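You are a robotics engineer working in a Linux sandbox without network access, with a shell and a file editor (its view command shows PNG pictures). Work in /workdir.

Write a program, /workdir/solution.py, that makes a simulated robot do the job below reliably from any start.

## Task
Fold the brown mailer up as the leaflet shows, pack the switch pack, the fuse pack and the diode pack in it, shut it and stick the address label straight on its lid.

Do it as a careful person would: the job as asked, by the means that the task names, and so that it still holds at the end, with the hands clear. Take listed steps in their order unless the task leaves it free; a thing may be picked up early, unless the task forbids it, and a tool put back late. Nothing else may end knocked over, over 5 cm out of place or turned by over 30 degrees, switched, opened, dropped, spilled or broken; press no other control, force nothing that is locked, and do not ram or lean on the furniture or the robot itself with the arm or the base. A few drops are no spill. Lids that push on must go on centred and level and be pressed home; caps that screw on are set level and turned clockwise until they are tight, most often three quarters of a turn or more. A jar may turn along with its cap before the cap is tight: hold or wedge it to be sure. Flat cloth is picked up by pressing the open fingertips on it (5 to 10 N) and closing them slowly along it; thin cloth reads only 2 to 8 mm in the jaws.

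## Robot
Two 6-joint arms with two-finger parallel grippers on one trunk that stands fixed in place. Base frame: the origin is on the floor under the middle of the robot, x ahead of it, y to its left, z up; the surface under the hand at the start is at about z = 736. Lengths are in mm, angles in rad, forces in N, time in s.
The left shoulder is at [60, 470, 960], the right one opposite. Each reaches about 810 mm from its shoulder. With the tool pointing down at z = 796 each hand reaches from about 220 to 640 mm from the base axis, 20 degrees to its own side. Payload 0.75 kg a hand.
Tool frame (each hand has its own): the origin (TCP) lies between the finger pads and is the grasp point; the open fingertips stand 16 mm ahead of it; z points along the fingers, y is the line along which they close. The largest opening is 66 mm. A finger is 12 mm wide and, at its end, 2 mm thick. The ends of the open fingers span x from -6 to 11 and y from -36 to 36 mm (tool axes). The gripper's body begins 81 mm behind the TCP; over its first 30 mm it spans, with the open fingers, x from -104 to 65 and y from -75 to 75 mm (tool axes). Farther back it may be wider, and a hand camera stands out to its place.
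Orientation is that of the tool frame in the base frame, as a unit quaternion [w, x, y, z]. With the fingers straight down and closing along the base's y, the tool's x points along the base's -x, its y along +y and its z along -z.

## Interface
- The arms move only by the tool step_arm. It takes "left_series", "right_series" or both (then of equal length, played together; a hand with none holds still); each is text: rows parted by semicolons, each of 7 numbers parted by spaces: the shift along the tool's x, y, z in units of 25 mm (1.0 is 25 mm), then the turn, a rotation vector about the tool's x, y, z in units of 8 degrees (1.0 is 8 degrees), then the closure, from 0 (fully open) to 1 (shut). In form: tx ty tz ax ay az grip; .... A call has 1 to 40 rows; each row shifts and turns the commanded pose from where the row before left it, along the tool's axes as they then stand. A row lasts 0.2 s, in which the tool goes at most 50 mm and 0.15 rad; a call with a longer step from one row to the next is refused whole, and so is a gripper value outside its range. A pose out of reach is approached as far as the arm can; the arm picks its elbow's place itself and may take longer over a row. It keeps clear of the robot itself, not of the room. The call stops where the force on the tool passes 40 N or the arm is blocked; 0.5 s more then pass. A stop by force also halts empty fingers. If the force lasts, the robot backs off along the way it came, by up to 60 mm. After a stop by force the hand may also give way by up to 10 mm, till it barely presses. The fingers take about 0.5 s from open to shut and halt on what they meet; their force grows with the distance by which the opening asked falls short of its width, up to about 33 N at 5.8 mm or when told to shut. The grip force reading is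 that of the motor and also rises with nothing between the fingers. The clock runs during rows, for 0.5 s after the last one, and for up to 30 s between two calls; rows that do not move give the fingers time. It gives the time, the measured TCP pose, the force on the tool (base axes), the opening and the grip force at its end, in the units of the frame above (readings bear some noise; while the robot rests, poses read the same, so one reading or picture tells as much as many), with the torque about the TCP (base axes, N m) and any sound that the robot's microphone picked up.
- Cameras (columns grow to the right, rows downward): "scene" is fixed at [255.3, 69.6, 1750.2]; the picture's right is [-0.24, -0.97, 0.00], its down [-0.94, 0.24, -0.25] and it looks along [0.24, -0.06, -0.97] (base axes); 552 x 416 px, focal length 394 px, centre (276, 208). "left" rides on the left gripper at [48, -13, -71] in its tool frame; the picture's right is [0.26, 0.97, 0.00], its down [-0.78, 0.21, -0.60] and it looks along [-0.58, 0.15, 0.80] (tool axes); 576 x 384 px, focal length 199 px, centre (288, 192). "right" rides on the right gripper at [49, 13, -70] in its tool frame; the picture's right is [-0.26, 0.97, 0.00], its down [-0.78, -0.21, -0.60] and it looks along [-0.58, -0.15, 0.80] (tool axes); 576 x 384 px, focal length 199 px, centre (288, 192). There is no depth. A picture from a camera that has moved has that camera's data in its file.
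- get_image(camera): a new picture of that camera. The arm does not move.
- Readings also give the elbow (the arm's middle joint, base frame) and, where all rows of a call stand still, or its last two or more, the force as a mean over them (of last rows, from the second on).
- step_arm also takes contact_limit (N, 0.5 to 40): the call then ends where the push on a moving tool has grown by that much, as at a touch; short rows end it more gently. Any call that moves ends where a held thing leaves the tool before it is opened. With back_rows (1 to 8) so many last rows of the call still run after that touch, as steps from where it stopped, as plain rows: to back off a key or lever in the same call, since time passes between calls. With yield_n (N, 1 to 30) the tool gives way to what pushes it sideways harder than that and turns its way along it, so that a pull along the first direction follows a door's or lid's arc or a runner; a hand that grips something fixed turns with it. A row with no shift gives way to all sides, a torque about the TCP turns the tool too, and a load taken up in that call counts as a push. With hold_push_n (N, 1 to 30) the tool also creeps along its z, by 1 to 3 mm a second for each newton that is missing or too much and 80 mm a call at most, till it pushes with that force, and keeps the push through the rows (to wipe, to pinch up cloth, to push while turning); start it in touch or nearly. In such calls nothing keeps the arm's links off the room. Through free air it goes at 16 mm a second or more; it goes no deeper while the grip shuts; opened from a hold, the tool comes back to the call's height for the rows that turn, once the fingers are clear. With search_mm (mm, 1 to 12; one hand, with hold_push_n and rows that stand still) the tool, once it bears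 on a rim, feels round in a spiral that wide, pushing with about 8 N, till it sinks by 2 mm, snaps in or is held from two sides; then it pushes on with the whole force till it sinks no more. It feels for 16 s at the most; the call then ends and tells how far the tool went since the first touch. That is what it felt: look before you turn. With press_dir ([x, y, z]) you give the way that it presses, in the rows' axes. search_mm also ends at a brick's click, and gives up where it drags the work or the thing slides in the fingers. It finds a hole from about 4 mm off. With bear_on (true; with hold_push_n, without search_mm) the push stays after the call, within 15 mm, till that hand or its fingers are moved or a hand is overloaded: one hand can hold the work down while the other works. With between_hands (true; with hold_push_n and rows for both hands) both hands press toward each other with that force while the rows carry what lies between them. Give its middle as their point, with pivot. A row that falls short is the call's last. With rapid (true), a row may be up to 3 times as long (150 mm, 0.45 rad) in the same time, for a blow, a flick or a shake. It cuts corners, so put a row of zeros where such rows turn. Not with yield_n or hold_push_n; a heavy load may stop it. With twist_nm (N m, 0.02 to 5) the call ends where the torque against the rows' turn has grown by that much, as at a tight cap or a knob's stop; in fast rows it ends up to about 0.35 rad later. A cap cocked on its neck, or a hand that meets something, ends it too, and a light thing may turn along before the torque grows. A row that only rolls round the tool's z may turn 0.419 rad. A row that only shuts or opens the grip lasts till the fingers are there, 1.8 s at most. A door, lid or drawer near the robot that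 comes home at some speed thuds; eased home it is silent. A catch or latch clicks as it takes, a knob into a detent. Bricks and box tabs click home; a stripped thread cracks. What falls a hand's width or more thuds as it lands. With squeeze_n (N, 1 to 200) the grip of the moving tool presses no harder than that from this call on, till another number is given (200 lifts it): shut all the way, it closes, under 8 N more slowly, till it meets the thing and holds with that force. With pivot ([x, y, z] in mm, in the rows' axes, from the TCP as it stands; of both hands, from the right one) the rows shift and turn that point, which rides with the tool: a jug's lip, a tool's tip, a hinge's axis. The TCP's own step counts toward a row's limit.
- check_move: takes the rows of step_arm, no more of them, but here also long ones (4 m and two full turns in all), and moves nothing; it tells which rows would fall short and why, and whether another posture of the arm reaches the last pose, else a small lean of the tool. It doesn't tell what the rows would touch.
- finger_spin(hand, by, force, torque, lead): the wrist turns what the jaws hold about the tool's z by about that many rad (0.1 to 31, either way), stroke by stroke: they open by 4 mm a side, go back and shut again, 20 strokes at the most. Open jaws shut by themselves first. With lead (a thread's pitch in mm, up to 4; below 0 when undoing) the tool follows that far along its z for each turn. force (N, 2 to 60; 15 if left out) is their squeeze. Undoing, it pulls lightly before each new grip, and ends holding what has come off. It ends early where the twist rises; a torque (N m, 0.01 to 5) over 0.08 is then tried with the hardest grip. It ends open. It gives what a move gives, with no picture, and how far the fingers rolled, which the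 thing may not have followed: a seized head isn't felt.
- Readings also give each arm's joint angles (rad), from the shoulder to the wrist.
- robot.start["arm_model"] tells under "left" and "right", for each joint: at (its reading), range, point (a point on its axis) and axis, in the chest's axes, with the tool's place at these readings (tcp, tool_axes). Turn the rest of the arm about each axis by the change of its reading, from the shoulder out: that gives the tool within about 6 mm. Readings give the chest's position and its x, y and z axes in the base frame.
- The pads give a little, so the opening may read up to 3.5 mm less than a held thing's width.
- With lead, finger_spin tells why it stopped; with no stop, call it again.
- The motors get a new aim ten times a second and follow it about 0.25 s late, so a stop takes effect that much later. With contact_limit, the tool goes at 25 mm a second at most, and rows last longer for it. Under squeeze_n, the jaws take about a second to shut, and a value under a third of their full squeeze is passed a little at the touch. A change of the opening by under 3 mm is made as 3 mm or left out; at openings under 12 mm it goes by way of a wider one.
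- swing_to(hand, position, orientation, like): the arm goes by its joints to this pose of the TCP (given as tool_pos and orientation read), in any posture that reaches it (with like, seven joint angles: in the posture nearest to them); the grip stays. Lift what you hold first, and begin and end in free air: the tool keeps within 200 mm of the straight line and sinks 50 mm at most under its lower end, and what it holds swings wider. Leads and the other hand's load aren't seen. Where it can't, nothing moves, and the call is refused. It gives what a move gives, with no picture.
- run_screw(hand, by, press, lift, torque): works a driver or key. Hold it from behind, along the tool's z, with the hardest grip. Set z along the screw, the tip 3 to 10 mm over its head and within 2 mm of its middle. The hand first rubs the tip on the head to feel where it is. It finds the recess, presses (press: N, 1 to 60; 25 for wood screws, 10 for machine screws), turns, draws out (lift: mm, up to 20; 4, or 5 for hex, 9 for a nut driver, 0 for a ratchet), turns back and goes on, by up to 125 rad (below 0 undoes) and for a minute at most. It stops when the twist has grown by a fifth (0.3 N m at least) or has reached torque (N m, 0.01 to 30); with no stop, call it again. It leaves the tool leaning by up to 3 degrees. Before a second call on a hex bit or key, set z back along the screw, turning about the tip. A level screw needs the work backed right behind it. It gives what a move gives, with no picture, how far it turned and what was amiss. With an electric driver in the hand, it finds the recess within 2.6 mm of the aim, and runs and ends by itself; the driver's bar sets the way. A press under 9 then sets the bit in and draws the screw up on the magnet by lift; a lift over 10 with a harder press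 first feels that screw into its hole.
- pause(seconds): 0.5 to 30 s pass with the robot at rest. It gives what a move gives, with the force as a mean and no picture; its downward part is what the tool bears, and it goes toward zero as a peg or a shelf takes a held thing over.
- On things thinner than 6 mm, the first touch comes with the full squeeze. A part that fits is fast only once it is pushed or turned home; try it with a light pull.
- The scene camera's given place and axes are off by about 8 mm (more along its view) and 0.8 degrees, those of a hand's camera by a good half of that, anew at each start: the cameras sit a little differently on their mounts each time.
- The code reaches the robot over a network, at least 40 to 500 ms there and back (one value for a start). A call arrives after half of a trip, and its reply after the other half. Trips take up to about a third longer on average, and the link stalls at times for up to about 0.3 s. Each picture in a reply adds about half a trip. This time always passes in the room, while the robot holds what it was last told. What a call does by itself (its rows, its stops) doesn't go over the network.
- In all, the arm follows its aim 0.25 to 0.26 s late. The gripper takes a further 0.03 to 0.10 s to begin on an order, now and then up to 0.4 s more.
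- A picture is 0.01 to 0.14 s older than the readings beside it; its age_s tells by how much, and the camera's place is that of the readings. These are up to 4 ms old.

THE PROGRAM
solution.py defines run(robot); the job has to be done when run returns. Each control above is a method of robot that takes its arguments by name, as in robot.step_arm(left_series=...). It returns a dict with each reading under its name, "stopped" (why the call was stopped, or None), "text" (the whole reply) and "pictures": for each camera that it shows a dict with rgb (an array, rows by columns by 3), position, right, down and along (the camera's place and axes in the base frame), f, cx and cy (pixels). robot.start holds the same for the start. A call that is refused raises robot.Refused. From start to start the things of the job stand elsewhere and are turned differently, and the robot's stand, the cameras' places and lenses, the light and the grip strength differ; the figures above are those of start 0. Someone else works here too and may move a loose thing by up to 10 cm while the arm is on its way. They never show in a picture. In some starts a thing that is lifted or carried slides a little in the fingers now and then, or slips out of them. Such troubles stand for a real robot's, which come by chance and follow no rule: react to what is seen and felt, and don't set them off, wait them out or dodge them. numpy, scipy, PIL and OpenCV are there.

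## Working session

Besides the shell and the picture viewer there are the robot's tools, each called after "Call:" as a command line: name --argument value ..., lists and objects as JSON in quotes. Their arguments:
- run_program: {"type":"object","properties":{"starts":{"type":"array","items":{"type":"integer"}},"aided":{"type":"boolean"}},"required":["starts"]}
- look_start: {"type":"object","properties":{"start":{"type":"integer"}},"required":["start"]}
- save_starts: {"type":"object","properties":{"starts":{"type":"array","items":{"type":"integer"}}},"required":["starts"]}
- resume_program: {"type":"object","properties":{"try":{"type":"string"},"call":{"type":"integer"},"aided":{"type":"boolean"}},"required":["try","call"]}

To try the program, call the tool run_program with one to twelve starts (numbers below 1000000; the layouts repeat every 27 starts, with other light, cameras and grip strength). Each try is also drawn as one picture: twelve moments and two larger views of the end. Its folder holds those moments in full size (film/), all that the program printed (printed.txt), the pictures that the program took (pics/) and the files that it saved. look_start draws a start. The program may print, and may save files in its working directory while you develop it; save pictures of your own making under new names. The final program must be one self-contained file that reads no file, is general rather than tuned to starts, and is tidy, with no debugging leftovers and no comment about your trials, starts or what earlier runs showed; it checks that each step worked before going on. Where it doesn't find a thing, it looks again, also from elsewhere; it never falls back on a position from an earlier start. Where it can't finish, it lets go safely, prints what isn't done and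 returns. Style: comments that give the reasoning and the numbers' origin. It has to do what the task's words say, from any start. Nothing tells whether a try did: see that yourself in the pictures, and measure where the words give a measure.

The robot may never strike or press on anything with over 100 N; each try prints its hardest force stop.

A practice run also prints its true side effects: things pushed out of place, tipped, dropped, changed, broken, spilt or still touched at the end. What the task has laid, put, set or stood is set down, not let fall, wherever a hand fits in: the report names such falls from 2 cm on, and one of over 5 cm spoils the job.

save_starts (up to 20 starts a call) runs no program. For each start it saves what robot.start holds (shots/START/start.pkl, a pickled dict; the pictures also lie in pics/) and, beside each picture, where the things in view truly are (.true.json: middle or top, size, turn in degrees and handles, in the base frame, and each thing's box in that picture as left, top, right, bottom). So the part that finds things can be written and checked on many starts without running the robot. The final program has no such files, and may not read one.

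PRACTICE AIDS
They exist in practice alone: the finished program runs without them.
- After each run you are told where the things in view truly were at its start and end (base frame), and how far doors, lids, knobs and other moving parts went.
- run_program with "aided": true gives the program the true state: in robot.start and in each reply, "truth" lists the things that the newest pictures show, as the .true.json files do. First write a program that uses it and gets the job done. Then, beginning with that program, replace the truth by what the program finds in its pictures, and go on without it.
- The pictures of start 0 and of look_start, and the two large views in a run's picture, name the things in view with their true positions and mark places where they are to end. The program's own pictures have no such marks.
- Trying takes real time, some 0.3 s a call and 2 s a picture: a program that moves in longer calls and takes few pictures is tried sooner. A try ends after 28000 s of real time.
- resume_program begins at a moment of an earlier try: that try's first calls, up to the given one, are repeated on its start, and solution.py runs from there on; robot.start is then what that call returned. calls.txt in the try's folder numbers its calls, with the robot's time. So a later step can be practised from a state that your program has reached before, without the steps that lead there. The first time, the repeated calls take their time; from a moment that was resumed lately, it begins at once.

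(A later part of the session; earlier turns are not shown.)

```bash
cd /workdir && ls runs/158_start195 | head -40; ls runs/157_start195; ls runs/157_start195/pics | grep png | sed -n 250,345p | tr '\n' ' '; cat runs/157_start195/printed.txt; cat dev/hooks.py | head -120
```

```text
calls.txt
film
film.png
log.pkl
log.txt
pics
printed.txt
solution.py
state_173.gz
state_193.gz
state_196.gz
state_207.gz
state_220.gz
state_53.gz
state_65.gz
calls.txt
film
film.png
pics
printed.txt
solution.py
518_right.png 520_scene.png 521_right.png 528_scene.png 529_right.png 531_scene.png 532_right.png 540_scene.png 541_right.png 543_scene.png 544_right.png 551_scene.png 552_right.png 554_scene.png 555_right.png 562_scene.png 563_right.png 565_scene.png 566_right.png 574_scene.png 575_right.png 577_scene.png 578_right.png 585_scene.png 586_right.png 588_scene.png 589_right.png 591_scene.png 592_right.png 594_scene.png 595_right.png 597_scene.png 598_scene.png 599_scene.png 602_scene.png 603_left.png 604_right.png 606_scene.png 607_scene.png 608_scene.png 611_scene.png 612_left.png 613_right.png While trying to fold the back wall: there is no place on the table where the arms can do this.
While trying to roll the right side in: there is no place on the table where the arms can do this.
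While trying to roll the right side in: there is no place on the table where the arms can do this.
While trying to lay the blank down: the mailer keeps moving.
While trying to lay the blank down: the mailer does not look as expected.
While trying to lay the blank down: the mailer does not look as expected.
While trying to roll the right side in: there is no place on the table where the arms can do this.
While trying to lay the blank down: the mailer does not get to where it can be worked on.
While trying to roll the right side in: there is no place on the table where the arms can do this.
While trying to lay the blank down: the mailer keeps moving.
While trying to fold the front wall: there is no place on the table where the arms can do this.
While trying to tip the blank up: there is no place on the table where the arms can do this.
While trying to tip the blank up: there is no place on the table where the arms can do this.
While trying to fold the front wall: the mailer does not look as expected.
While trying to lay the blank down: there is no place on the table where the arms can do this.
While trying to fold the back wall: there is no place on the table where the arms can do this.
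Giving up: 6 tries to lay the blank down have failed.
Not done: lay the blank down, fold the right back ear, fold the right front ear, set the right side up, roll the right side in, press the right side home, roll the left side in, press the left side home, pack the switch pack, pack the fuse pack, pack the diode pack, centre the packs, lay the label on, press the label down.
# ---- development hooks (not part of the final program) ----
import pickle, time, os, sys, traceback, json
np.set_printoptions(suppress=True, linewidth=220, precision=1)
SHORT={'bottom':'tip','front wall':'F','back wall':'B','right front ear':'RFe','right back ear':'RBe','left front ear':'LFe','left back ear':'LBe','right outer wall':'Ro','right wall top':'Rt','right inner wall':'Ri','left outer wall':'Lo','left wall top':'Lt','left inner wall':'Li','lid':'lid','right wing':'Rw','left wing':'Lw','tuck':'tuck'}
def tname(n): return 'brown mailer '+{'tuck':'tuck flap','right wing':'right lid wing','left wing':'left lid wing'}.get(n,n)
def astr(A): return ' '.join(f'{SHORT[k]}{v:.0f}' for k,v in A.items() if k in SHORT and abs(v)>1.5)
B=None
class Spy:
    def __init__(s,robot,n=0):
        s.r=robot; s.start=robot.start; s.Refused=robot.Refused; s.n=n; s.truth={}; s.fresh={}; s.f=open('log.txt','w',buffering=1); s.pk=open('log.pkl','wb'); s.t=0; s.t0=time.time(); s.note(robot.start)
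        global SPY; SPY=s
    def note(s,r):
        s.fresh={t['name']:t for t in r.get('truth') or []}; s.truth.update(s.fresh); s.t=r.get('time',s.t)
    def __getattr__(s,k):
        if k.startswith('__'): raise AttributeError(k)
        def call(**kw):
            r=getattr(s.r,k)(**kw); s.n+=1; s.note(r)
            e={a:b for a,b in r.items() if a!='pictures'}; e.update(n=s.n,call=k,camera=kw.get('camera'),cmd=B and {a.name:(a.sent,a.q,a.sense,a.push,a.zero,a.trim,a.foot,a.mount) for a in B.rig.arms},mailer=B and B.mailer and (B.mailer.pose,B.mailer.angles),true=(s.truth.get('brown mailer'),s.angles()))
            pickle.dump(e,s.pk); s.pk.flush()
            if r.get('stopped'): log('STOP',r['stopped'][11:50])
            for l in r.get('text','').split('\n'):
                if 'heard' in l or 'short' in l: INFO.append(l[:40].replace('heard: ','')+str(s.n))
            return r
        return call
    def angles(s):
        A={n:s.truth[tname(n)]['now'] for n in NAMES if tname(n) in s.truth}; t=s.truth.get('brown mailer',{}).get('tilt',0)
        return dict(A,bottom=t*(t>12))
    def tstr(s):
        m=s.truth.get('brown mailer')
        return (f"M{[int(v) for v in m['centre']]}/{m['yaw']:.0f}/{m['tilt']:.0f} " if m else '')+astr(s.angles())
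def log(*a): print(SPY.n,f'{SPY.t:.0f}s',*a,file=SPY.f)
def save(b,tag):
    rig=b.rig
    st=dict(n=SPY.n,truth=SPY.truth,arms=[dict(a.__dict__,load=a.load and (a.load.name,tuple(a.load.grip),a.load.width,a.load.origin)) for a in rig.arms],rig={k:v for k,v in rig.__dict__.items() if k not in('robot','left','right','arms')},
            pose=b.mailer.pose,angles=b.mailer.angles,room=b.room.__dict__,rest={k:v for k,v in b.__dict__.items() if k not in('rig','mailer','room')})
    import gzip; pickle.dump(st,gzip.open(f'state_{SPY.n}.gz','wb',1)); log('SAVED',tag)
def load(b):
    """resume: find the saved state whose readings equal robot.start"""
    import gzip,glob
    me=os.getcwd().split('_')[-1]
    for f in [os.environ['STATE']] if 'STATE' in os.environ else [f for f in open('/workdir/dev/resume.txt').read().split() if f.split('/')[0].split('_')[-1]==me]:
        st=pickle.load(gzip.open(f'/workdir/runs/{f}.gz' if '/' in f else f'/workdir/mock/{f}.gz'))
        if all(norm(np.subtract(st['arms'][0]['reply'][k],SPY.start[k]))<3 for k in('left_tool_pos','right_tool_pos')) and abs(st['arms'][0]['reply']['time']-SPY.start['time'])<10: break
    else: raise SystemExit('no state matches')
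    SPY.n=st['n']; SPY.truth={**st['truth'],**SPY.truth}
    for a,d in zip(b.rig.arms,st['arms']): a.habits=np.zeros((2,6)); a.load=None; a.__dict__.update(d); a.load=a.load and Load(a.load[0],Ways(*a.load[1]),a.load[2],a.load[-1])
    b.rig.clicks=0; b.rig.squeeze=200; b.delivered=set(); b.centred=False; b.label=None; b.latched=set(); b.wanted=None; b.cleared=st['angles']['back wall']>5; b.tries=Counter(); b.attempted={}; b.rig.__dict__.update(st['rig']); b.mailer=Mailer(st['pose'],st['angles']); b.room=Room.__new__(Room); b.room.__dict__.update(st['room']); b.__dict__.update(st['rest'])
    if 'things' not in st['rest']: b.things=dict(b.packs,label=b.label); del b.packs; b.label=None
    b.room.put_packs(b.things,b.wanted)
def ps(p): return f'({p[0,3]:.1f},{p[1,3]:.1f})/{yaw_of(p):.1f}'
def wstr(p):
    w=p.stroke.ways; a=w.axes[p.way]; z=-a[:3,2]; az=heading(z); el=np.degrees(np.arcsin(np.clip(z[2],-1,1))); r=-yaw_of(inverse(leaning(az,el,0))@a)%360
    return f'{p.arm.name[0].upper()}@{w.spot[p.way].round().astype(int).tolist()} az{az:.0f} el{el:.0f} r{r:.0f} f{w.follow[p.way]}'.replace(', ',',')
def tipm(b,arm,finger=0,gap=OPEN): return apply(inverse(b.mailer.pose)@arm.tool(),fingertip(finger,gap))
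def fm(b,arm): return rotate(inverse(b.mailer.pose),arm.reading('wrist_force')).round()
def trace(cls,name,show):
    f=getattr(cls,name)
    def g(self,*a,**k):
        r=f(self,*a,**k); t=show(self,r,*a,**k)
        if t: log(name,t)
        return r
    setattr(cls,name,g)
trace(Packer,'carry_over',lambda b,r,n,s,e:INFO.append(f"{n[0]}{s.anchor[:2,3].astype(int).tolist()}>{e.anchor[:2,3].astype(int).tolist()}".replace(' ','')))
trace(Packer,'draw_out',lambda b,r,*a:INFO.append(f'draw{SPY.n}'))
def _room(b,f=Job.make_room):
    INFO[:]=[]
    try: f(b)
    finally: log('FOLD room',*INFO)
Job.make_room=_room
```

```bash
cd /workdir && grep -n "def handles" -A32 src/55_strokes.py; grep -n "def rocking" -A25 src/55_strokes.py; grep -n "def pinching" -A50 src/55_strokes.py; grep -n "def search" -A25 src/40_vision.py
```

```text
362:def handles(shape):
363-    """The pinches by which the mailer can be towed."""
364-    grips = [(['front wall'], 42, (-55, -28, 28, 55), MID)]
365-    for side in SIDES:
366-        if shape.locked(side):
367-            grips.append((side_panels(side) + ears_of(side), 49, (-25, -12, 12, 25), 4.8))
368-        elif shape.slope(f'{side} outer wall') < 10:
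369-            grips.append(([f'{side} inner wall'], 42, (-28, 0, 28), MID))
370-    # Friction in its hinge leaves the front wall the more upright, the more it was held so.
371-    upright = {'front wall': 88} if shape.angles['front wall'] > 60 else {}
372-    return [pinching(shape, name, spots_on(name, *place), rubbing=layers, upright=upright)
373-            for (name, *layers), *place in grips if shape.slope(name) > 16]
115:def rocking(shape, name, spots, goal, force):
116-    """The shut fingertips press a panel down, at one of these spots of the blank, until the goal is reached."""
117-    def keys_for(shape, ways):
118-        arc = [Key(touching(ways.axes, 1, 0, apply(bent.frame[name], ways.spot), -Z), 0, bent, speed=40)
119-               for bent in on_the_way(shape, [goal])]
120-        home = arc[-1]._replace(push=-force * Z, wait=1.5)
121-        return [backed_off(arc[0], 30, 25), backed_off(arc[0], 0, 10), *arc, home, backed_off(home, 0, 8),
122-                backed_off(home, 30, 25)]
123-
124-    return Stroke(shape, all_ways(spots, ALL_ROUND[::2], (43, 54, 68, 80), UPPER_ROLLS), keys_for)
125-
126-
127-def flap_length(name):
128-    panel = PANELS[name]
129-    return ((panel.outline - panel.hinge[:2]) @ panel.outward[:2]).max()
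130-
131-
132-def spots_on(name, out, along, z=0.0):
133-    """Points of the blank that far out from a panel's hinge and along it; z = 0 is the underside."""
134-    panel = PANELS[name]
135-    return [panel.hinge * LEVEL + o * panel.outward + a * hinge_axis(name) + z * Z
136-            for o in np.atleast_1d(out) for a in along]
137-
138-
139-def astride(name, spots, skews, pitches=(0,), finger=-1):
140-    """Ways in which the hand points at a flat panel's hinge from outside, with a finger toward each face.
340:def pinching(shape, name, spots, goals=(), dwell=0.0, rubbing=(), push=NO_PUSH, upright=()):
341-    """Take a flap by its faces, lead it through these goals, dwelling at the last but one, and let go.
342-    No second hand is needed: the table takes the hinge's moment under the rest of the blank."""
343-    def keys_for(shape, ways):
344-        def key(bent, gap=0.0, **more):
345-            return Key(bent.frame[name] @ placed(ways.axes, TIP, ways.spot), gap, bent, (name, *rubbing), **more)
346-
347-        # The hand cannot lie flatter than 38 degrees; a lower flap is scooped up by the closing fingers.
348-        lack = max(38 - shape.slope(name), 0)
349-        held = shape.bent({name: shape.angles[name] + lack})
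350-        keys = [key(held, min(32 + 1.6 * lack, OPEN))._replace(shape=shape, touching=()),
351-                key(held.bent(upright), speed=30, wait=1.0, push=push)]
352-        for goal in goals:
353-            if goal is goals[-1]:
354-                keys[-1] = keys[-1]._replace(wait=keys[-1].wait + dwell)
355-            keys += map(key, on_the_way(keys[-1].shape, [goal])[1:])
356-        keys.append(key(keys[-1].shape, 36 if goals else keys[0].gap, wait=0.6))
357-        return [backed_off(keys[0], 40, 5), *keys, backed_off(keys[-1], 40, 5)]
358-
359-    return Stroke(shape, astride(name, spots, np.arange(-50, 51, 12.5)), keys_for)
360-
361-
362-def handles(shape):
363-    """The pinches by which the mailer can be towed."""
364-    grips = [(['front wall'], 42, (-55, -28, 28, 55), MID)]
365-    for side in SIDES:
366-        if shape.locked(side):
367-            grips.append((side_panels(side) + ears_of(side), 49, (-25, -12, 12, 25), 4.8))
368-        elif shape.slope(f'{side} outer wall') < 10:
369-            grips.append(([f'{side} inner wall'], 42, (-28, 0, 28), MID))
370-    # Friction in its hinge leaves the front wall the more upright, the more it was held so.
371-    upright = {'front wall': 88} if shape.angles['front wall'] > 60 else {}
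372-    return [pinching(shape, name, spots_on(name, *place), rubbing=layers, upright=upright)
373-            for (name, *layers), *place in grips if shape.slope(name) > 16]
165:def search(view, mailer, spread, yaws, cell=5.0):
166-    """Find the mailer, in its present shape, by its silhouette.  Gives the score (up to 1) and the mailer."""
167-    near = mailer.pose[:3, 3]
168-
169-    def draw(yaw, ticks):
170-        trial = mailer.at(lying(*near, yaw))
171-        shape = np.zeros((len(ticks),) * 2, np.uint8)
172-        for name in NAMES:
173-            corners = (view.ground(view.project(trial.corners(name)), near[2]) - near)[:, :2]
174-            cv2.fillPoly(shape, [np.rint(np.clip((corners - ticks[0]) / cell, -999, 999)).astype(np.int32)], 1)
175-        # Card is expected inside the silhouette and table in a band round it.
176-        template = 2.0 * shape - cv2.dilate(shape, np.ones((9, 9)))
177-        return template / abs(template).sum()
178-
179-    score, pose = best_match(view, 1.0 * view.card - view.table, draw, 660, near, spread, yaws, cell, cv2.TM_CCORR)
180-    return score, mailer.at(pose)
```

```bash
cd /workdir && cat runs/158_start195/log.txt | cut -c1-220 | head -60; ls runs/157_start195/pics | grep png | awk -F_ '$1>=215 && $1<=340' | tr '\n' ' '; cd dev && python3 sheet.py 4 0.8 ../runs/157_start195/pics/{266,269,275}_scene.png $(ls ../runs/157_start195/pics/{27[6-9],28?,29?,30?,31?,32?}_scene.png 2>/dev/null | head -9)
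```

```text
53 123s fit_arms 20 sightings
53 123s SAVED cal
65 163s look 0 fit103 (337.8,-197.1)/-117.5  | 
65 163s FOLD room pick60l d[303,18]>[360,134]
65 163s SAVED 
65 163s best_for (420.0,-240.0)/10.0
69 175s look 2 fit315 (337.3,-197.5)/-117.4  | 
78 186s look 2 fit218 (323.3,-199.4)/-101.3  | 
82 190s look 2 fit186 (322.0,-200.5)/-83.0  | 
83 193s drag (320.0,-200.0)/-80.0
86 193s look 2 fit283 (322.0,-200.3)/-82.5  | 
90 198s look 2 fit214 (322.2,-199.8)/-82.5  | 
98 208s look 2 fit98 (307.9,-211.5)/-66.7  | 
102 211s look 2 fit83 (298.6,-221.6)/-61.8  | 
103 214s drag (300.0,-220.0)/-60.0
106 214s look 2 fit186 (298.2,-222.5)/-61.6  | 
110 224s look 2 fit254 (298.4,-222.1)/-61.7  | 
121 237s look 2 fit174 (307.4,-239.3)/-46.1  | 
125 241s look 2 fit142 (316.8,-241.6)/-31.2  | 
126 244s drag (360.0,-240.0)/-10.0
129 244s look 2 fit224 (316.8,-241.4)/-31.1  | 
133 250s look 2 fit169 (317.0,-241.5)/-31.1  | 
141 260s look 2 fit96 (337.1,-244.7)/-18.1  | 
145 264s look 2 fit101 (363.7,-245.9)/-5.6  | 
146 268s drag (420.0,-240.0)/10.0
149 268s look 2 fit206 (363.9,-245.8)/-5.6  | 
153 275s look 2 fit210 (363.5,-245.7)/-5.6  | 
161 285s look 2 fit98 (392.6,-242.6)/7.0  | 
165 288s look 2 fit137 (419.6,-243.2)/7.1  | 
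166 292s drag (420.0,-240.0)/10.0
169 292s look 2 fit246 (418.5,-243.3)/6.7  | 
173 298s look 2 fit160 (419.0,-243.1)/6.6  | 
173 298s engage R@[-25,-114,1] az-78 el0 r90 f74 L@[-45,90,3] az90 el43 r135 f0
173 298s SAVED 
179 306s look 1 fit170 (419.0,-243.2)/6.6  | 
193 341s look 2 fit320 (419.5,-242.0)/7.3 tip37 F11 B37 | 
193 341s FOLD 65 tip blank up D D D D D @173 > F14 B36 tip36
193 341s SAVED 
196 350s look 1 fit247 (419.9,-240.0)/7.5 tip37 F11 B37 | 
196 350s engage R@[55,-94,2] az-90 el0 r90 f0
196 350s SAVED 
207 388s look 2 fit528 (417.1,-240.0)/8.2 F80 B34 | 
207 388s FOLD 193 front wall @196 > F81 tip0
207 388s SAVED 
207 388s best_for (340.0,-180.0)/-10.0
210 399s look 1 fit388 (416.5,-238.8)/8.1 F80 B34 | 
214 411s tow R@[55,-94,2] az-90 el0 r90 f0(340.0,-180.0)/-10.0
216 411s look 1 fit344 (341.5,-179.5)/-10.3 F80 B34 | 
220 419s look 2 fit411 (341.2,-179.8)/-10.2 F80 B34 | 
220 419s engage L@[25,250,0] az105 el15 r270 f20 R@[140,-25,3] az-30 el54 r135 f0
220 419s SAVED 
226 427s look 1 fit240 (338.0,-175.3)/-10.4 F80 B34 | 
240 476s look 2 fit449 (341.8,-181.5)/-9.9 F77 B80 lid2 | 
240 476s FOLD 207 back wall t @220 > B80
240 476s g:3120 < work:2907 < main:3126 < run:3052 ZeroDivisionError('division by zero')
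215_right.png 218_scene.png 219_right.png 220_left.png 225_scene.png 226_right.png 240_scene.png 241_right.png 242_left.png 244_scene.png 245_right.png 255_scene.png 256_left.png 257_right.png 259_scene.png 260_right.png 266_scene.png 267_right.png 269_scene.png 270_right.png 275_scene.png 276_right.png 278_scene.png 279_left.png 284_scene.png 285_left.png 287_scene.png 288_right.png 290_scene.png 291_right.png 293_scene.png 294_right.png 299_scene.png 300_right.png 303_scene.png 304_right.png 305_left.png 307_scene.png 308_right.png 310_scene.png 311_right.png 313_scene.png 314_right.png 323_scene.png 324_right.png 327_scene.png 328_scene.png 329_scene.png 332_scene.png 333_left.png 334_right.png 337_scene.png 338_scene.png 339_scene.png 
```

View /workdir/v/s.png

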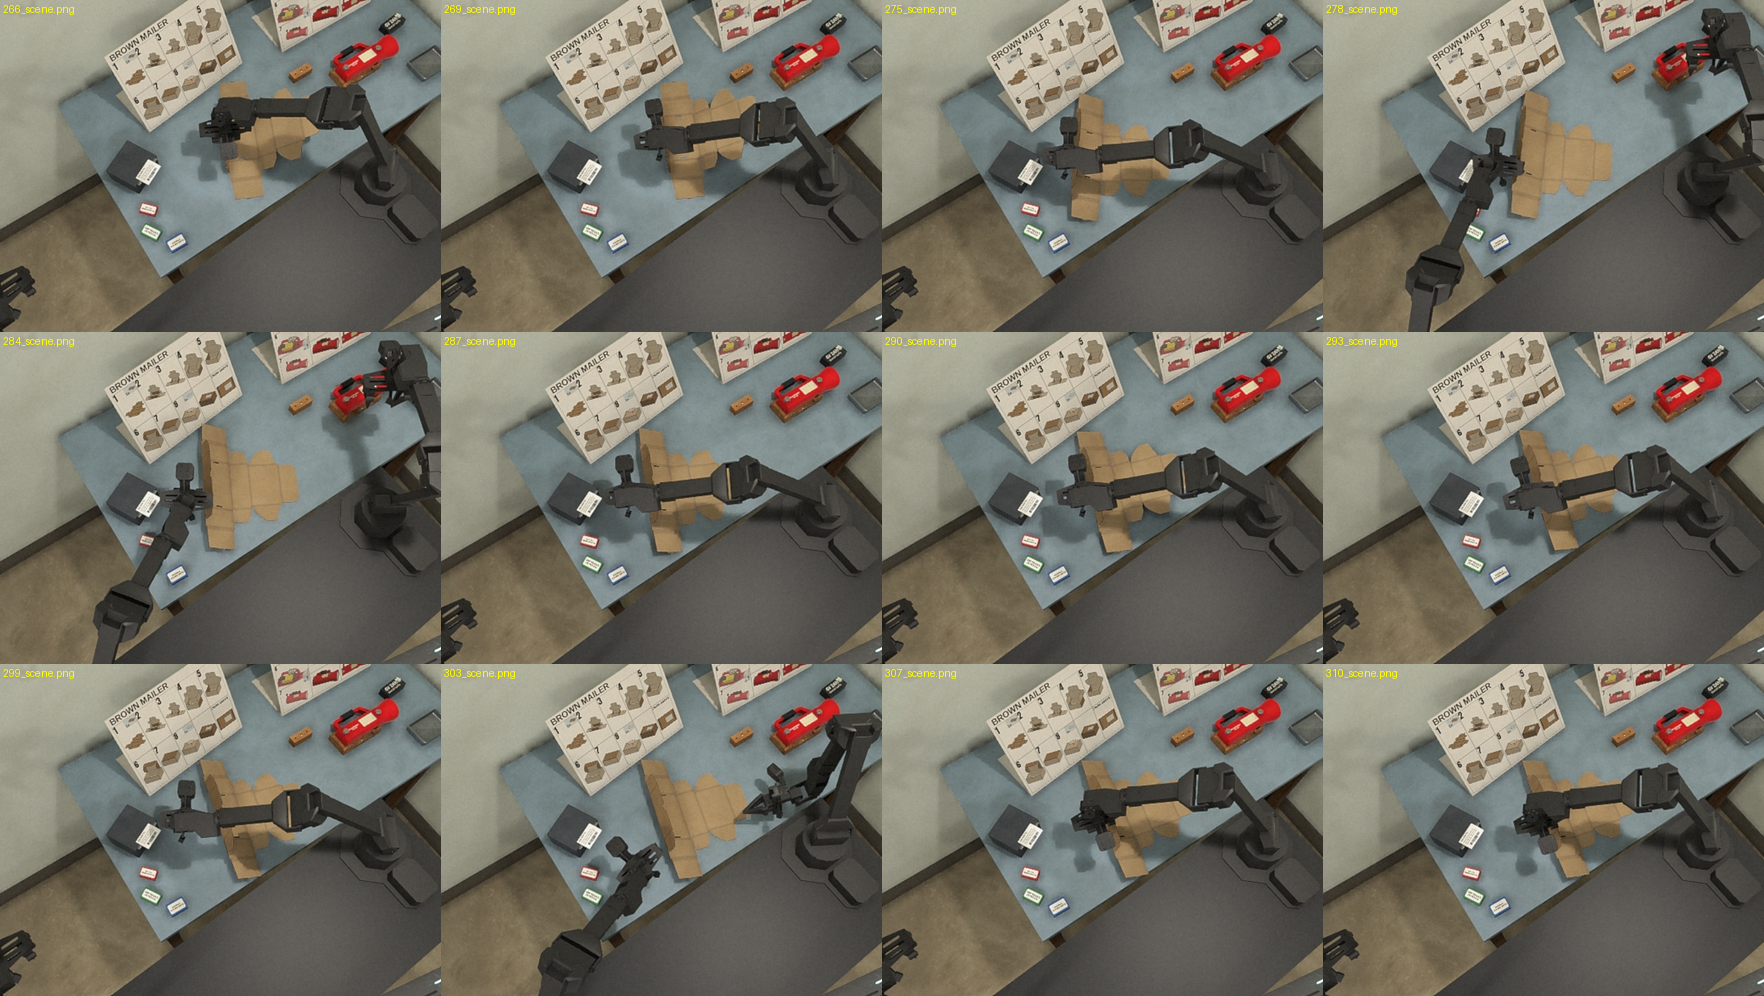

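```bash
cd /workdir && python3 build.py >/dev/null && cat > /tmp/t1.py <<'E'
exec(open('/workdir/dev/replay.py').read())
import time
def rockings(m):
    back=m.angles['back wall']
    return [m.bent({'bottom':a}) for a in (0,back)]
b=bench('158_start195/state_207')
run='157_start195'
arms=feed(b,run,255); v=b.rig.view()
s,m=search(v,b.mailer,250,range(0,360,4)); b.mailer=m
print(s,show(m)); print(b.look(*arms,worked=['front wall','back wall']),show(b.mailer))
for n in (259,266,269,275,278,284,287,290,293,299,303,307,310,313,323,327):
    arms=feed(b,run,n); v=b.rig.view(); m0=b.mailer; out=[]
    gs=[search(v,g,200,yaw_of(g.pose)+np.arange(-100,101,4))[1] for g in rockings(m0)]
    for g in gs:
        f=b.look(*arms,guesses=[g,g.at(m0.pose)]); out.append((f,b.mailer))
    best=max(out,key=lambda o:o[0])[1]
    # the wrong state, started from the true pose
    w=[]
    for g in rockings(best):
        f=b.look(*arms,guesses=[g]); w.append(f'{f:.0f} {show(b.mailer)}')
    b.mailer=best
    print(n,len(arms),' | '.join(w),flush=True)
E
python3 /tmp/t1.py
```

```text
0.6623090505599976 (417,-210)/20 fw80 bw34
490.57922852345087 (416,-210)/20 fw81 bw33
259 1 367 (416,-210)/20 fw81 bw33 | -543 (415,-209)/19 b33 fw81 bw33
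266 1 -454 (491,-369)/48 fw81 bw33 | -520 (437,-410)/27 b33 fw81 bw33
269 1 177 (457,-280)/150 fw81 bw33 | -539 (466,-251)/148 b33 fw81 bw33
275 1 -693 (452,-147)/142 fw81 bw33 | 43 (468,-139)/141 b33 fw81 bw33
278 1 -563 (469,-149)/138 fw81 bw33 | 112 (470,-147)/138 b33 fw81 bw33
284 1 -676 (443,-173)/146 fw81 bw33 | 206 (449,-169)/147 b33 fw81 bw33
287 1 -570 (431,-165)/152 fw81 bw33 | 141 (440,-162)/152 b33 fw81 bw33
290 1 -553 (429,-201)/157 fw81 bw33 | -170 (428,-163)/157 b33 fw81 bw33
293 1 -572 (411,-181)/159 fw81 bw33 | 161 (430,-183)/159 b33 fw81 bw33
299 1 -362 (416,-200)/160 fw81 bw33 | 211 (427,-198)/160 b33 fw81 bw33
303 2 -492 (410,-196)/160 fw81 bw33 | 440 (429,-201)/160 b33 fw81 bw33
307 1 -524 (409,-206)/163 fw81 bw33 | 184 (426,-208)/163 b33 fw81 bw33
310 1 -413 (428,-210)/163 fw81 bw33 | 203 (426,-208)/163 b33 fw81 bw33
313 1 -552 (426,-232)/160 fw81 bw33 | 187 (426,-207)/163 b33 fw81 bw33
323 1 -263 (374,-343)/151 fw81 bw33 | 114 (369,-309)/152 b33 fw81 bw33
327 0 -161 (364,-317)/149 fw81 bw33 | 137 (369,-303)/152 b33 fw81 bw33
```

```bash
cd /workdir && grep -h -B1 "FOLD .* front wall" runs/1[2-5]*/log.txt | grep -o " B[0-9]*" | sort | uniq -c | tr '\n' ' '; echo; cat runs/157_start198/printed.txt; ls runs/158_start198 | tr '\n' ' '; grep -v "look\|SAVED" runs/158_start198/log.txt | cut -c1-200 | tail -42; cd dev && python3 sheet.py 4 0.8 $(ls ../runs/157_start198/pics/*_scene.png | awk 'NR==2 || (NR>=40 && NR<=84 && NR%4==0)' | head -12)
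```

```text
      7  B33       7  B34      25  B35      10  B36       1  B37 
While trying to roll the right side in: a move was cut short (stopped in row 22 (left hand): the force on the tool passed ).
While trying to roll the right side in: it has not worked.
While trying to pack the switch pack: the switch pack is not where it was.
While trying to pack the switch pack: the switch pack is not in sight.
While trying to pack the switch pack: the switch pack is not in sight.
While trying to pack the switch pack: the switch pack is not in sight.
While trying to pack the switch pack: the switch pack is not in sight.
While trying to pack the switch pack: the switch pack is not in sight.
Giving up: 6 tries to pack the switch pack have failed.
Not done: pack the switch pack, pack the fuse pack, pack the diode pack, centre the packs, fold the right wing, fold the left wing, crease the tuck flap, shut the lid, press the lid home, lay the label on, press the label down.
calls.txt film film.png log.pkl log.txt pics printed.txt solution.py state_205.gz state_224.gz state_237.gz state_249.gz state_263.gz state_285.gz state_312.gz state_330.gz state_334.gz state_355.gz state_359.gz state_376.gz state_391.gz state_410.gz state_434.gz state_51.gz state_63.gz 51 98s fit_arms 22 sightings
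63 136s FOLD room pick58r d[390,-66]>[316,5]
63 136s best_for (400.0,-280.0)/40.0
77 180s drag (420.0,-220.0)/140.0
101 201s drag (420.0,-220.0)/140.0
123 226s drag (380.0,-260.0)/110.0
143 247s drag (400.0,-240.0)/90.0
160 270s drag (400.0,-240.0)/70.0
181 293s drag (360.0,-260.0)/40.0
198 312s drag (400.0,-280.0)/40.0
205 319s engage R@[48,-114,1] az-90 el0 r90 f82 L@[70,90,3] az90 el43 r270 f0
224 358s FOLD 63 tip blank up D D D D D D D @205 > B36 tip35
224 358s best_for (400.0,-320.0)/40.0
232 382s tow R@[-55,-94,2] az-90 el0 r90 f0(400.0,-320.0)/40.0
237 386s engage R@[55,-94,2] az-90 el0 r90 f0
249 422s FOLD 224 front wall t @237 > F80 tip0
249 422s best_for (480.0,-200.0)/140.0
257 448s tow R@[55,-94,2] az-90 el0 r90 f0(480.0,-200.0)/140.0
263 460s engage R@[42,250,0] az105 el15 r90 f20 L@[140,-25,3] az-0 el54 r135 f0
285 516s FOLD 249 back wall t @263 > B82
285 516s best_for (340.0,-220.0)/-110.0
296 548s tow R@[28,-94,2] az-78 el0 r270 f0(380.0,-300.0)/-130.0
306 565s tow R@[-55,-94,2] az-90 el0 r270 f0(340.0,-220.0)/-110.0
312 575s engage R@[118,69,0] az20 el35 r45 f45 L@[-45,-94,2] az-128 el0 r90 f0
330 614s FOLD 285 R back ear t t @312 > B74 RBe86
330 614s best_for (340.0,-220.0)/-110.0
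334 629s engage R@[195,-20,0] az36 el0 r90 f0.0 L@[-20,-94,2] az-128 el0 r270 f0
355 663s FOLD 330 crease R wall top @334 > Rt79
359 672s engage R@[114,-104,0] az120 el78 r180 f0 L@[-45,-94,2] az-128 el0 r90 f0
376 702s FOLD 355 R front ear @359 > RFe89
376 702s best_for (440.0,-180.0)/90.0
385 739s tow R@[-55,-94,2] az-90 el0 r270 f0(440.0,-180.0)/90.0
391 746s engage L@[146,-8,0] az-0 el0 r270 f0 R@[-50,-94,2] az-90 el0 r270 f0
410 774s FOLD 376 set R side up t @391 > Ro37
410 774s best_for (380.0,-340.0)/-60.0
418 807s tow R@[-55,-94,2] az-78 el0 r90 f0(380.0,-340.0)/-60.0
420 807s best_for (520.0,-220.0)/-70.0
428 829s tow R@[55,-94,2] az-90 el0 r90 f0(520.0,-220.0)/-70.0
434 838s engage R@[146,-8,0] az-24 el0 r90 f0 L@[-102,177,2] az168 el0 r270 f0
453 877s FOLD 410 roll R side in t t @434 ERR440[B+13] click446 > F88 B88 Ro90 Ri97
453 877s g:3120 < work:2907 < main:3126 < run:3052 ZeroDivisionError('division by zero')
```

View /workdir/v/s.png

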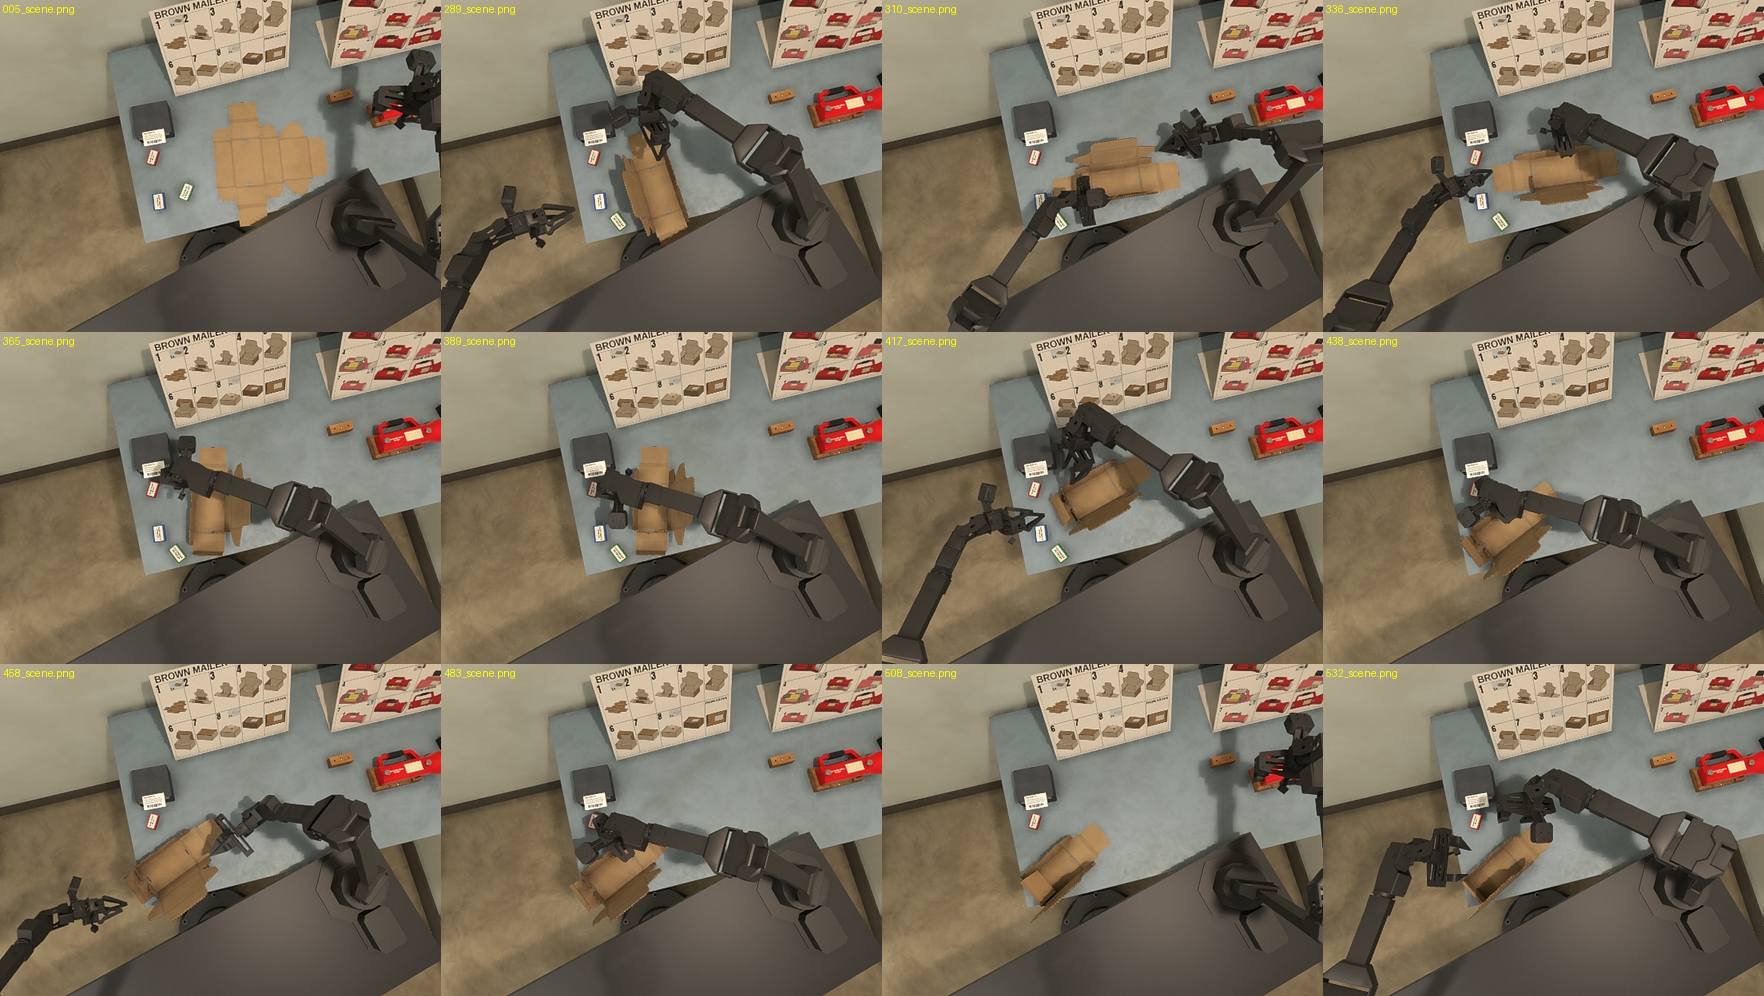

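```bash
cd /workdir && cat src/80_fetching.py; sed -n 1,114p src/55_strokes.py
```

```text
# ---------------------------------------------------------------------------
# Fetching and packing
# ---------------------------------------------------------------------------

PACK_SQUEEZE = 12  # the packs are light cartons
# The arms can work together only with the mailer near this point.
# The flat blank reaches 270 mm from its bottom's middle.
WORK_CENTRE, WORK_RADIUS = (380, -130), 320


class Packer(Handler):
    def anchor(self, name):
        return self.things[name] @ shift(-height_of(name) * Z)

    def errand(self, shape, name):
        """The delivery of a thing that has yet to be picked up.  That has its own cost, and needs room."""
        def toll(arm, ways, stations):
            stroke = taking(name, ways)
            return (way_costs(self.room, arm, stroke, anchor[None]) / 2
                    + blocking(shape, stations, swept_balls(arm, stroke, slice(None), anchor)))

        anchor = self.anchor(name)
        return delivery(shape, name, taking(name, pack_grips() if name in PACKS else label_grips()).ways, toll)

    def want(self, name):
        self.wanted = name
        self.room.put_packs(self.things, name)

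    def fetch(self, name):
        """Slide the mailer to where it can take the thing, then pick that up with the grip that suits."""
        self.want(name)
        task = self.errand(self.shape, name)
        suitable, anyhow = taking(name, task.strokes[0].ways), taking(name, any_grips())
        if self.within_reach(name, suitable):
            arm, stroke, way, _ = self.arrange(task)[0]
            self.pick_up(name, Part(arm, taking(name, some(stroke.ways, [way])), 0, self.anchor(name)))
            return
        for move, *how in ((self.carry_over, anyhow, suitable, 60, 360),
                           (self.draw_out, pressing(NOWHERE, [PACK_HEIGHT * Z], push=-9 * Z), anyhow, 50, 0)):
            if name in PACKS and (parts := self.new_place(name, *how)):
                needed = np.vstack([swept_balls(*part) for part in parts])[None]
                self.arrange(stow_pack(name, pack_grips(),
                                       lambda arm, ways, stations: blocking(self.shape, stations, needed)))
                return move(name, *parts)
        raise Setback(f'the {name} is out of reach')

    def within_reach(self, name, stroke):
        return any(np.isfinite(way_costs(self.room, arm, stroke, self.anchor(name)[None])).any()
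                   for arm in self.rig.arms)

    def pick_up(self, name, part):
        """The thing is looked at again from close by."""
        arm, rig, first = part.arm, self.rig, self.keys(part)[0]
        self.deploy({arm: (arm.solve(first.tool), first.gap)})
        if name in PACKS:
            score, pose = spot_closely(rig.view(arm), name, ON_TABLE, part.anchor @ shift(PACK_HEIGHT * Z))
            if score < SURE:
                del self.things[name]
                raise Setback(f'the {name} is not where it was')
            part, rig.squeeze = part._replace(anchor=pose @ shift(-PACK_HEIGHT * Z)), PACK_SQUEEZE
        keys = self.keys(part)
        self.reach_in(part)
        rig.move(self.path(part, keys[2:3]))
        rig.move(self.path(part, keys[3:4]))
        if not -5 < arm.reading('gripper_width') - width_of(name) < 4:
            self.let_go(arm)
            rig.move(Path(arm).wait(0.8, gap=keys[2].gap))
            raise Setback(f'the fingers have not closed squarely on the {name}')
        arm.load = Load(name, some(part.stroke.ways, [part.way]), width_of(name), part.anchor)
        del self.things[name]
        rig.move(self.path(part, keys[4:]))

    def new_place(self, name, stroke, then, spread, turning, nuisance=lambda spots: 0):
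        """Find a place to which the stroke can bring a pack, turning it by up to that much, and
        at which the next stroke can take it.  Gives the parts for both places, or nothing."""
        old, room = self.anchor(name), self.room
        spots = old @ lying(*self.random.normal(0, spread, (2, 3000)), 0, self.random.uniform(0, turning, 3000))
        balls = moved_balls(spots, np.array([[0, 0, 0, 50.0]]))
        if not turning:  # The pack is slid: nothing may lie between, and broadside on it would roll over.
            lengthwise = abs(unit(spots[:, :3, 3] - old[:3, 3]) @ old[:3, 0]) > cosd(38)
            spots, balls = spots[lengthwise], np.hstack([balls, (balls + np.r_[old[:3, 3], 10]) / 2])[lengthwise]
        spots = spots[(room.clearance(balls) > 0) & (room.from_edge[room.cells(balls[:, 0])] > 45)]
        bother = Stations.apart(spots, old) / 100 + nuisance(spots)
        costs = np.array([way_costs(room, arm, stroke, old[None]) + way_costs(room, arm, stroke, spots)
                          + (least_costs(room, arm, then, spots) + bother)[:, None] for arm in self.rig.arms])
        if costs.min(initial=np.inf) == np.inf:
            return []
        arm, chosen, way = np.unravel_index(costs.argmin(), costs.shape)
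        return [Part(self.rig.arms[arm], stroke, way, anchor) for anchor in (old, spots[chosen])]

    def make_room(self):
        """Move the packs out of the space in which the blank is turned and folded, where that gains much."""
        def remoteness(poses):
            return norm(poses[..., :2, 3] - WORK_CENTRE)

        def nuisance(spots, least):
            worth = ((remoteness(spots) > least) & (spots[:, 1, 3] > WORK_CENTRE[1])
                     & (self.mailer.distance(spots[:, :3, 3]) > 60))
            return np.where(worth, np.maximum(WORK_RADIUS + 60 - remoteness(spots), 0) / 12, np.inf)

        self.put_back()
        for name in PACKS.keys() - self.things.keys():
            self.find(name)
        for distance, name in sorted((remoteness(pose), name) for name, pose in self.things.items() if name in PACKS):
            if distance < WORK_RADIUS:
                self.want(name)
                strokes = taking(name, any_grips()), taking(name, pack_grips())
                if parts := self.new_place(name, *strokes, 130, 360, partial(nuisance, least=distance + 55)):
                    self.carry_over(name, *parts)
        self.want(None)
        self.park()
        self.look()
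        self.cleared = True

    def put_back(self):
        """Return what a hand holds to where it came from."""
        for arm in self.rig.arms:
            if arm.load:
                self.set_down(Part(arm, taking(arm.load.name, arm.load.grip), 0, arm.load.origin))

    def carry_over(self, name, start, end):
        self.pick_up(name, start)
        self.set_down(end)

    def draw_out(self, name, start, end):
        """Slide a pack that no grip reaches by a fingertip on its top."""
        arm = start.arm
        self.deploy({arm: (arm.solve(self.keys(start)[0].tool), 0)})
        self.take_hold(start)
        self.rig.move(self.path(end, [self.keys(end)[2]._replace(speed=30)]))
        self.things[name] = end.anchor @ shift(PACK_HEIGHT * Z)
        self.lift_off(arm)
        self.park()
        self.look()

    def set_down(self, part):
        """The reverse of picking up."""
        arm, keys = part.arm, self.keys(part)[::-1]
        self.travel({arm: (arm.solve(keys[0].tool), arm.gap)})
        self.rig.move(self.path(part, keys[:4]).wait(0.6))
        self.things[arm.load.name] = part.anchor @ shift(height_of(arm.load.name) * Z)
        self.let_go(arm)
        self.rig.move(self.path(part, keys[4:]))

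    def deliver(self, name):
        """Bring a pack into the box, from wherever it has got to."""
        for _ in range(3):  # it may first have to be drawn out and turned
            if name in self.things:
                self.fetch(name)
        for arm in self.rig.arms:
            if arm.load:
                self.perform(self.engage(stow_pack(name, arm.load.grip, only(arm))))
                self.let_go(arm)
        self.find(name)
        if name not in self.things:
            self.delivered.add(name)

    def views_of(self, targets):
        """Ever more pictures: from where the cameras are, then from above each target."""
        yield from map(self.rig.view, self.rig.arms)
        self.park()
        yield self.rig.view()
        for target, arm in itertools.product(targets, self.rig.arms):
            for posture in self.viewpoints(arm, target, (200, 320), 60, (60, 88))[:1]:
                self.deploy({arm: (posture, OPEN)})
                yield self.rig.view(arm)

    def find(self, name):
        """Look for a pack at its place in the box, and else wherever it may lie about."""
        place = self.mailer.pose @ pack_place(name)
        around = [place[:3, 3] + offset for offset in (0, 160 * Y, 160 * X, -160 * Y, -160 * X)]
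        for view in self.views_of(around):
            score, pose = spot_closely(view, name, ON_CARD, place)
            if score > SURE_IN_BOX:
                return pose
            score, pose = spot_loose(view, name, self.rig.table_z)
            if score > SURE:
                self.things[name] = pose
                return pose
        raise Setback(f'the {name} is not in sight')

    def centre_packs(self):
        """A pack that has been pushed near a side wall would stop the lid's wing there."""
        for name in PACKS:
            pose = inverse(self.mailer.pose) @ self.find(name)
            if name in self.things:
                return self.delivered.remove(name)
            excess = abs(apply(pose, rectangle_corners(PACKS[name]))[:, 0]).max() - WING_GAP
            if excess > 0:
                self.perform(self.engage(nudge_pack(pose, excess + 6)))
                return self.look(*self.rig.arms)
        self.centred = True

    def lay_label(self):
        """The label may cling to a finger, so it counts as held until it is seen on the lid or on its feeder."""
        fetched = 'label' in self.things
        if fetched:
            self.fetch('label')
        (arm,) = (arm for arm in self.rig.arms if arm.load)
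        worker, presser = self.arrange(stick_label(self.shape, arm.load.grip, only(arm)))
        # Hand and label hide much of the box, so this look only tells whether it was moved during the errand.
        known = self.mailer
        if not self.approach([worker]) and fetched:
            raise Setback('the mailer has moved')
        self.mailer, arm.foot = known, arm.usual_foot
        if self.gauge_label(worker):
            self.apply_label(worker, presser)
        self.park()
        self.look()
        view = self.rig.view()
        on_lid, pose = spot_closely(view, 'label', ON_CARD, self.mailer.frame['lid'] @ LABEL_PLACE)
        on_feeder, origin = spot_closely(view, 'label', ON_FEEDER, arm.load.origin @ shift(LABEL_HEIGHT * Z))
        if on_lid > SURE:
            self.label = inverse(self.mailer.pose) @ pose
        elif on_feeder > SURE:
            self.things['label'] = origin
        else:
            raise Setback('the label is not on the lid')
        self.let_go(arm)

    def gauge_label(self, worker):
        """The label may have shifted in the fingers, so the grip is measured anew while it hovers over the lid.
        Tells whether it is there at all."""
        grip, view = worker.arm.load.grip, self.rig.view()
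        meant = worker.arm.tool() @ turn(X, -LABEL_SLOPE * grip.finger[0], TIP) @ inverse(grip.axes[0])
        score, found = spot_closely(view, 'label', ON_CARD, meant, turns=40)
        if score > SURE:
            slip = inverse(fit_label(view, found)) @ meant
            worker.stroke.ways.axes[worker.way] = slip @ grip.axes[0]
            grip.axes[0] = lying(*slip[:2, 3], 0, yaw_of(slip)) @ grip.axes[0]  # for planning another try
        return score > SURE

    def apply_label(self, worker, presser):
        """In the end the fingers shut again, which takes hold of a label that has come along."""
        self.take_hold(worker)
        keys = self.keys(worker)
        self.rig.move(self.path(worker, keys[3:-3]))
        self.travel({presser.arm: (presser.arm.solve(self.keys(presser)[0].tool), 0)})
        self.take_hold(presser)
        self.rig.move(self.path(worker, keys[-3:]).wait(0.6, gap=0))
        self.lift_off(presser.arm)

    def dab_label(self):
        """Press the label on, and see that it has stayed where it was laid."""
        self.perform(self.engage(press_label(self.shape, self.label)))
        self.park()
        self.look()
        score, pose = spot_closely(self.rig.view(), 'label', ON_CARD, self.mailer.pose @ self.label)
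        if score < SURE:
            raise Setback('the label is no longer on the lid')
        self.label = inverse(self.mailer.pose) @ pose
        self.delivered.add('label')
# ---------------------------------------------------------------------------
# Strokes: what a hand does, told in the mailer's frame
# ---------------------------------------------------------------------------
# A stroke can be made in many ways, with the hand leaning this way or that.
# All of them are worked out together, so that the arms can take their pick.

DOWN = turn(Y, 180)
BOTH = (1, -1)
ALL_ROUND = np.arange(0, 360, 15)
UPPER_ROLLS = (90, 135, 180, 225, 270)
TIPPING = 28.0  # lifting the front wall by that much leaves room for a fingertip under the sides

# axes: the tool's orientation.  spot: where it touches, on the flat blank.  finger: the
# one that touches (+-1, along the tool's y).  follow: the share of a panel's turn that the tool makes too.
Ways = namedtuple('Ways', 'axes spot finger follow cost')
# A pose on a stroke, for each way.  shape is how the mailer is bent by then;
# the hand has to be clear of all its panels but those named in touching.
Key = namedtuple('Key', 'tool gap shape touching speed push wait', defaults=((), 60.0, NO_PUSH, 0.0))


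def leaning(azimuth, elevation, roll):
    """The orientation that has the wrist in this direction from the tip.  At roll 180
    the big camera is uppermost; at 90 the finger +1 is, at 270 the finger -1."""
    return turn(Z, azimuth) @ turn(Y, 90 - np.asarray(elevation)) @ DOWN @ turn(Z, -np.asarray(roll))


def all_ways(spots, azimuths, elevations, rolls, fingers=(1,), follows=(0,)):
    spot, azimuth, elevation, roll, finger, follow = map(np.array, zip(*itertools.product(
        spots, azimuths, elevations, rolls, fingers, follows)))
    return Ways(leaning(azimuth, elevation, roll), spot.astype(float), finger, follow, np.zeros(len(spot)))


def some(ways, index):
    return Ways(*(values[index] for values in ways))


def fingertip(finger, gap):
    return TIP + np.multiply.outer(finger, Y) * gap / 2


def touching(axes, finger, gap, point, toward):
    """The tool pose in which the fingertip's corner that leads in this direction is at the point."""
    lead = np.clip(8 * rotate(inverse(axes), toward), -1, 1)
    return placed(axes, fingertip(finger, gap) + lead * (np.ptp(TIP_X) / 2, 0 if gap else 1.5, 0), point)


def backed_off(key, back=30.0, up=12.0):
    return key._replace(tool=shift(up * Z) @ key.tool @ shift(-back * Z), speed=100.0, push=NO_PUSH, wait=0.0)


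class Stroke:
    """The ways in which keys_for(shape, ways) leaves the hand clear of table and mailer.
    The first two keys are free of the card; the third touches it or takes hold.
    Each of the variants gives other angles that some hinges may take meanwhile.
    toll(arm, ways, stations) gives further costs, by station and way."""

    def __init__(self, shape, ways, keys_for, variants=(), picking=False, toll=None):
        self.keys_for, self.picking, self.toll = keys_for, picking, toll
        keys = keys_for(shape, ways)
        room, alive = np.full((2, len(ways.cost)), np.inf), np.arange(len(ways.cost))
        varied = [key._replace(shape=key.shape.bent(angles)) for key in keys[2:] for angles in variants]
        for key in keys[len(keys) // 2:] + keys[:len(keys) // 2] + varied:
            hand = hand_balls(key.gap)
            balls = moved_balls(key.tool[alive], hand)
            to_card = key.shape.distance(balls[..., :3], [n for n in NAMES if n not in key.touching])
            gaps = np.minimum(to_card - hand[:, 3], 1.5 * (balls[..., 2] - hand[:, 3]))
            # The farther from the tips, the less sure is a ball's place relative to the card.
            # The first key is reached at speed and before a close look.
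            doubt = np.minimum(0.17 * (TIP_Z - hand[:, 2]), 20)
            shares = (gaps - 10) / 6 if key is keys[0] else (gaps + 1) / (doubt + 1)
            room[:, alive] = np.minimum(room[:, alive], [part.min(1) for part in np.split(shares, [20], 1)])
            alive = alive[room[:, alive].min(0) > 0.3]
        # A finger that brushes the card does less harm than the hand's body.
        self.ways = some(ways._replace(cost=ways.cost + [2, 5] @ np.maximum([[1.0], [1.25]] - room, 0) ** 2), alive)
        self.keys = [key._replace(tool=key.tool[alive]) for key in keys]

    def keeping(self, index):
        """A copy with only these ways."""
        kept = copy.copy(self)
        kept.ways, kept.keys = some(self.ways, index), [key._replace(tool=key.tool[index]) for key in self.keys]
        return kept

    def thinned(self, count):
        """A copy with no more than that many ways, cheap ones by preference."""
        luck = np.random.default_rng(0).uniform(0, 3, len(self.ways.cost))
        return self.keeping(np.argsort(self.ways.cost + luck)[:count])

    def single(self, index, shape):
        """The keys of one way, for the mailer's shape as it is known now."""
        return [key._replace(tool=key.tool[0]) for key in self.keys_for(shape, some(self.ways, [index]))]


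def pressing(shape, spots, variants=(), push=-18 * Z, elevations=(43, 54, 68)):
    """The shut fingertips come down on one of these spots (in the mailer's frame)."""
    def keys_for(shape, ways):
        on = Key(touching(ways.axes, 1, 0, ways.spot, -Z), 0, shape, speed=12, push=push, wait=0.2)
        return [backed_off(on, 20, 25), backed_off(on, 0, 6), on]

    return Stroke(shape, all_ways(spots, ALL_ROUND[::2], elevations, UPPER_ROLLS), keys_for, variants)


def bearing_down(shape, name, force):
    """The shut fingers lie across the hinge at the top of this panel and press it down."""
    def keys_for(shape, ways):
        point = apply(shape.frame[name], ways.spot) + (MID + 10 * FINGER_TAPER) * Z
        tool = touching(ways.axes, 1, 0, point, -Z) @ shift(10 * Z)
        on = Key(tool, 0, shape, speed=12, push=-force * Z, wait=1.0)
        far, near = backed_off(on, 20, 25), backed_off(on, 0, 7)
        return [far, near, on._replace(push=on.push / 2), on, near, far]

    azimuths = heading(PANELS[name].outward) + np.arange(-45, 46, 15)
    return Stroke(shape, all_ways(spots_on(name, 0, (-15, 0, 15), MID), azimuths, (14, 22, 30), UPPER_ROLLS), keys_for)
```

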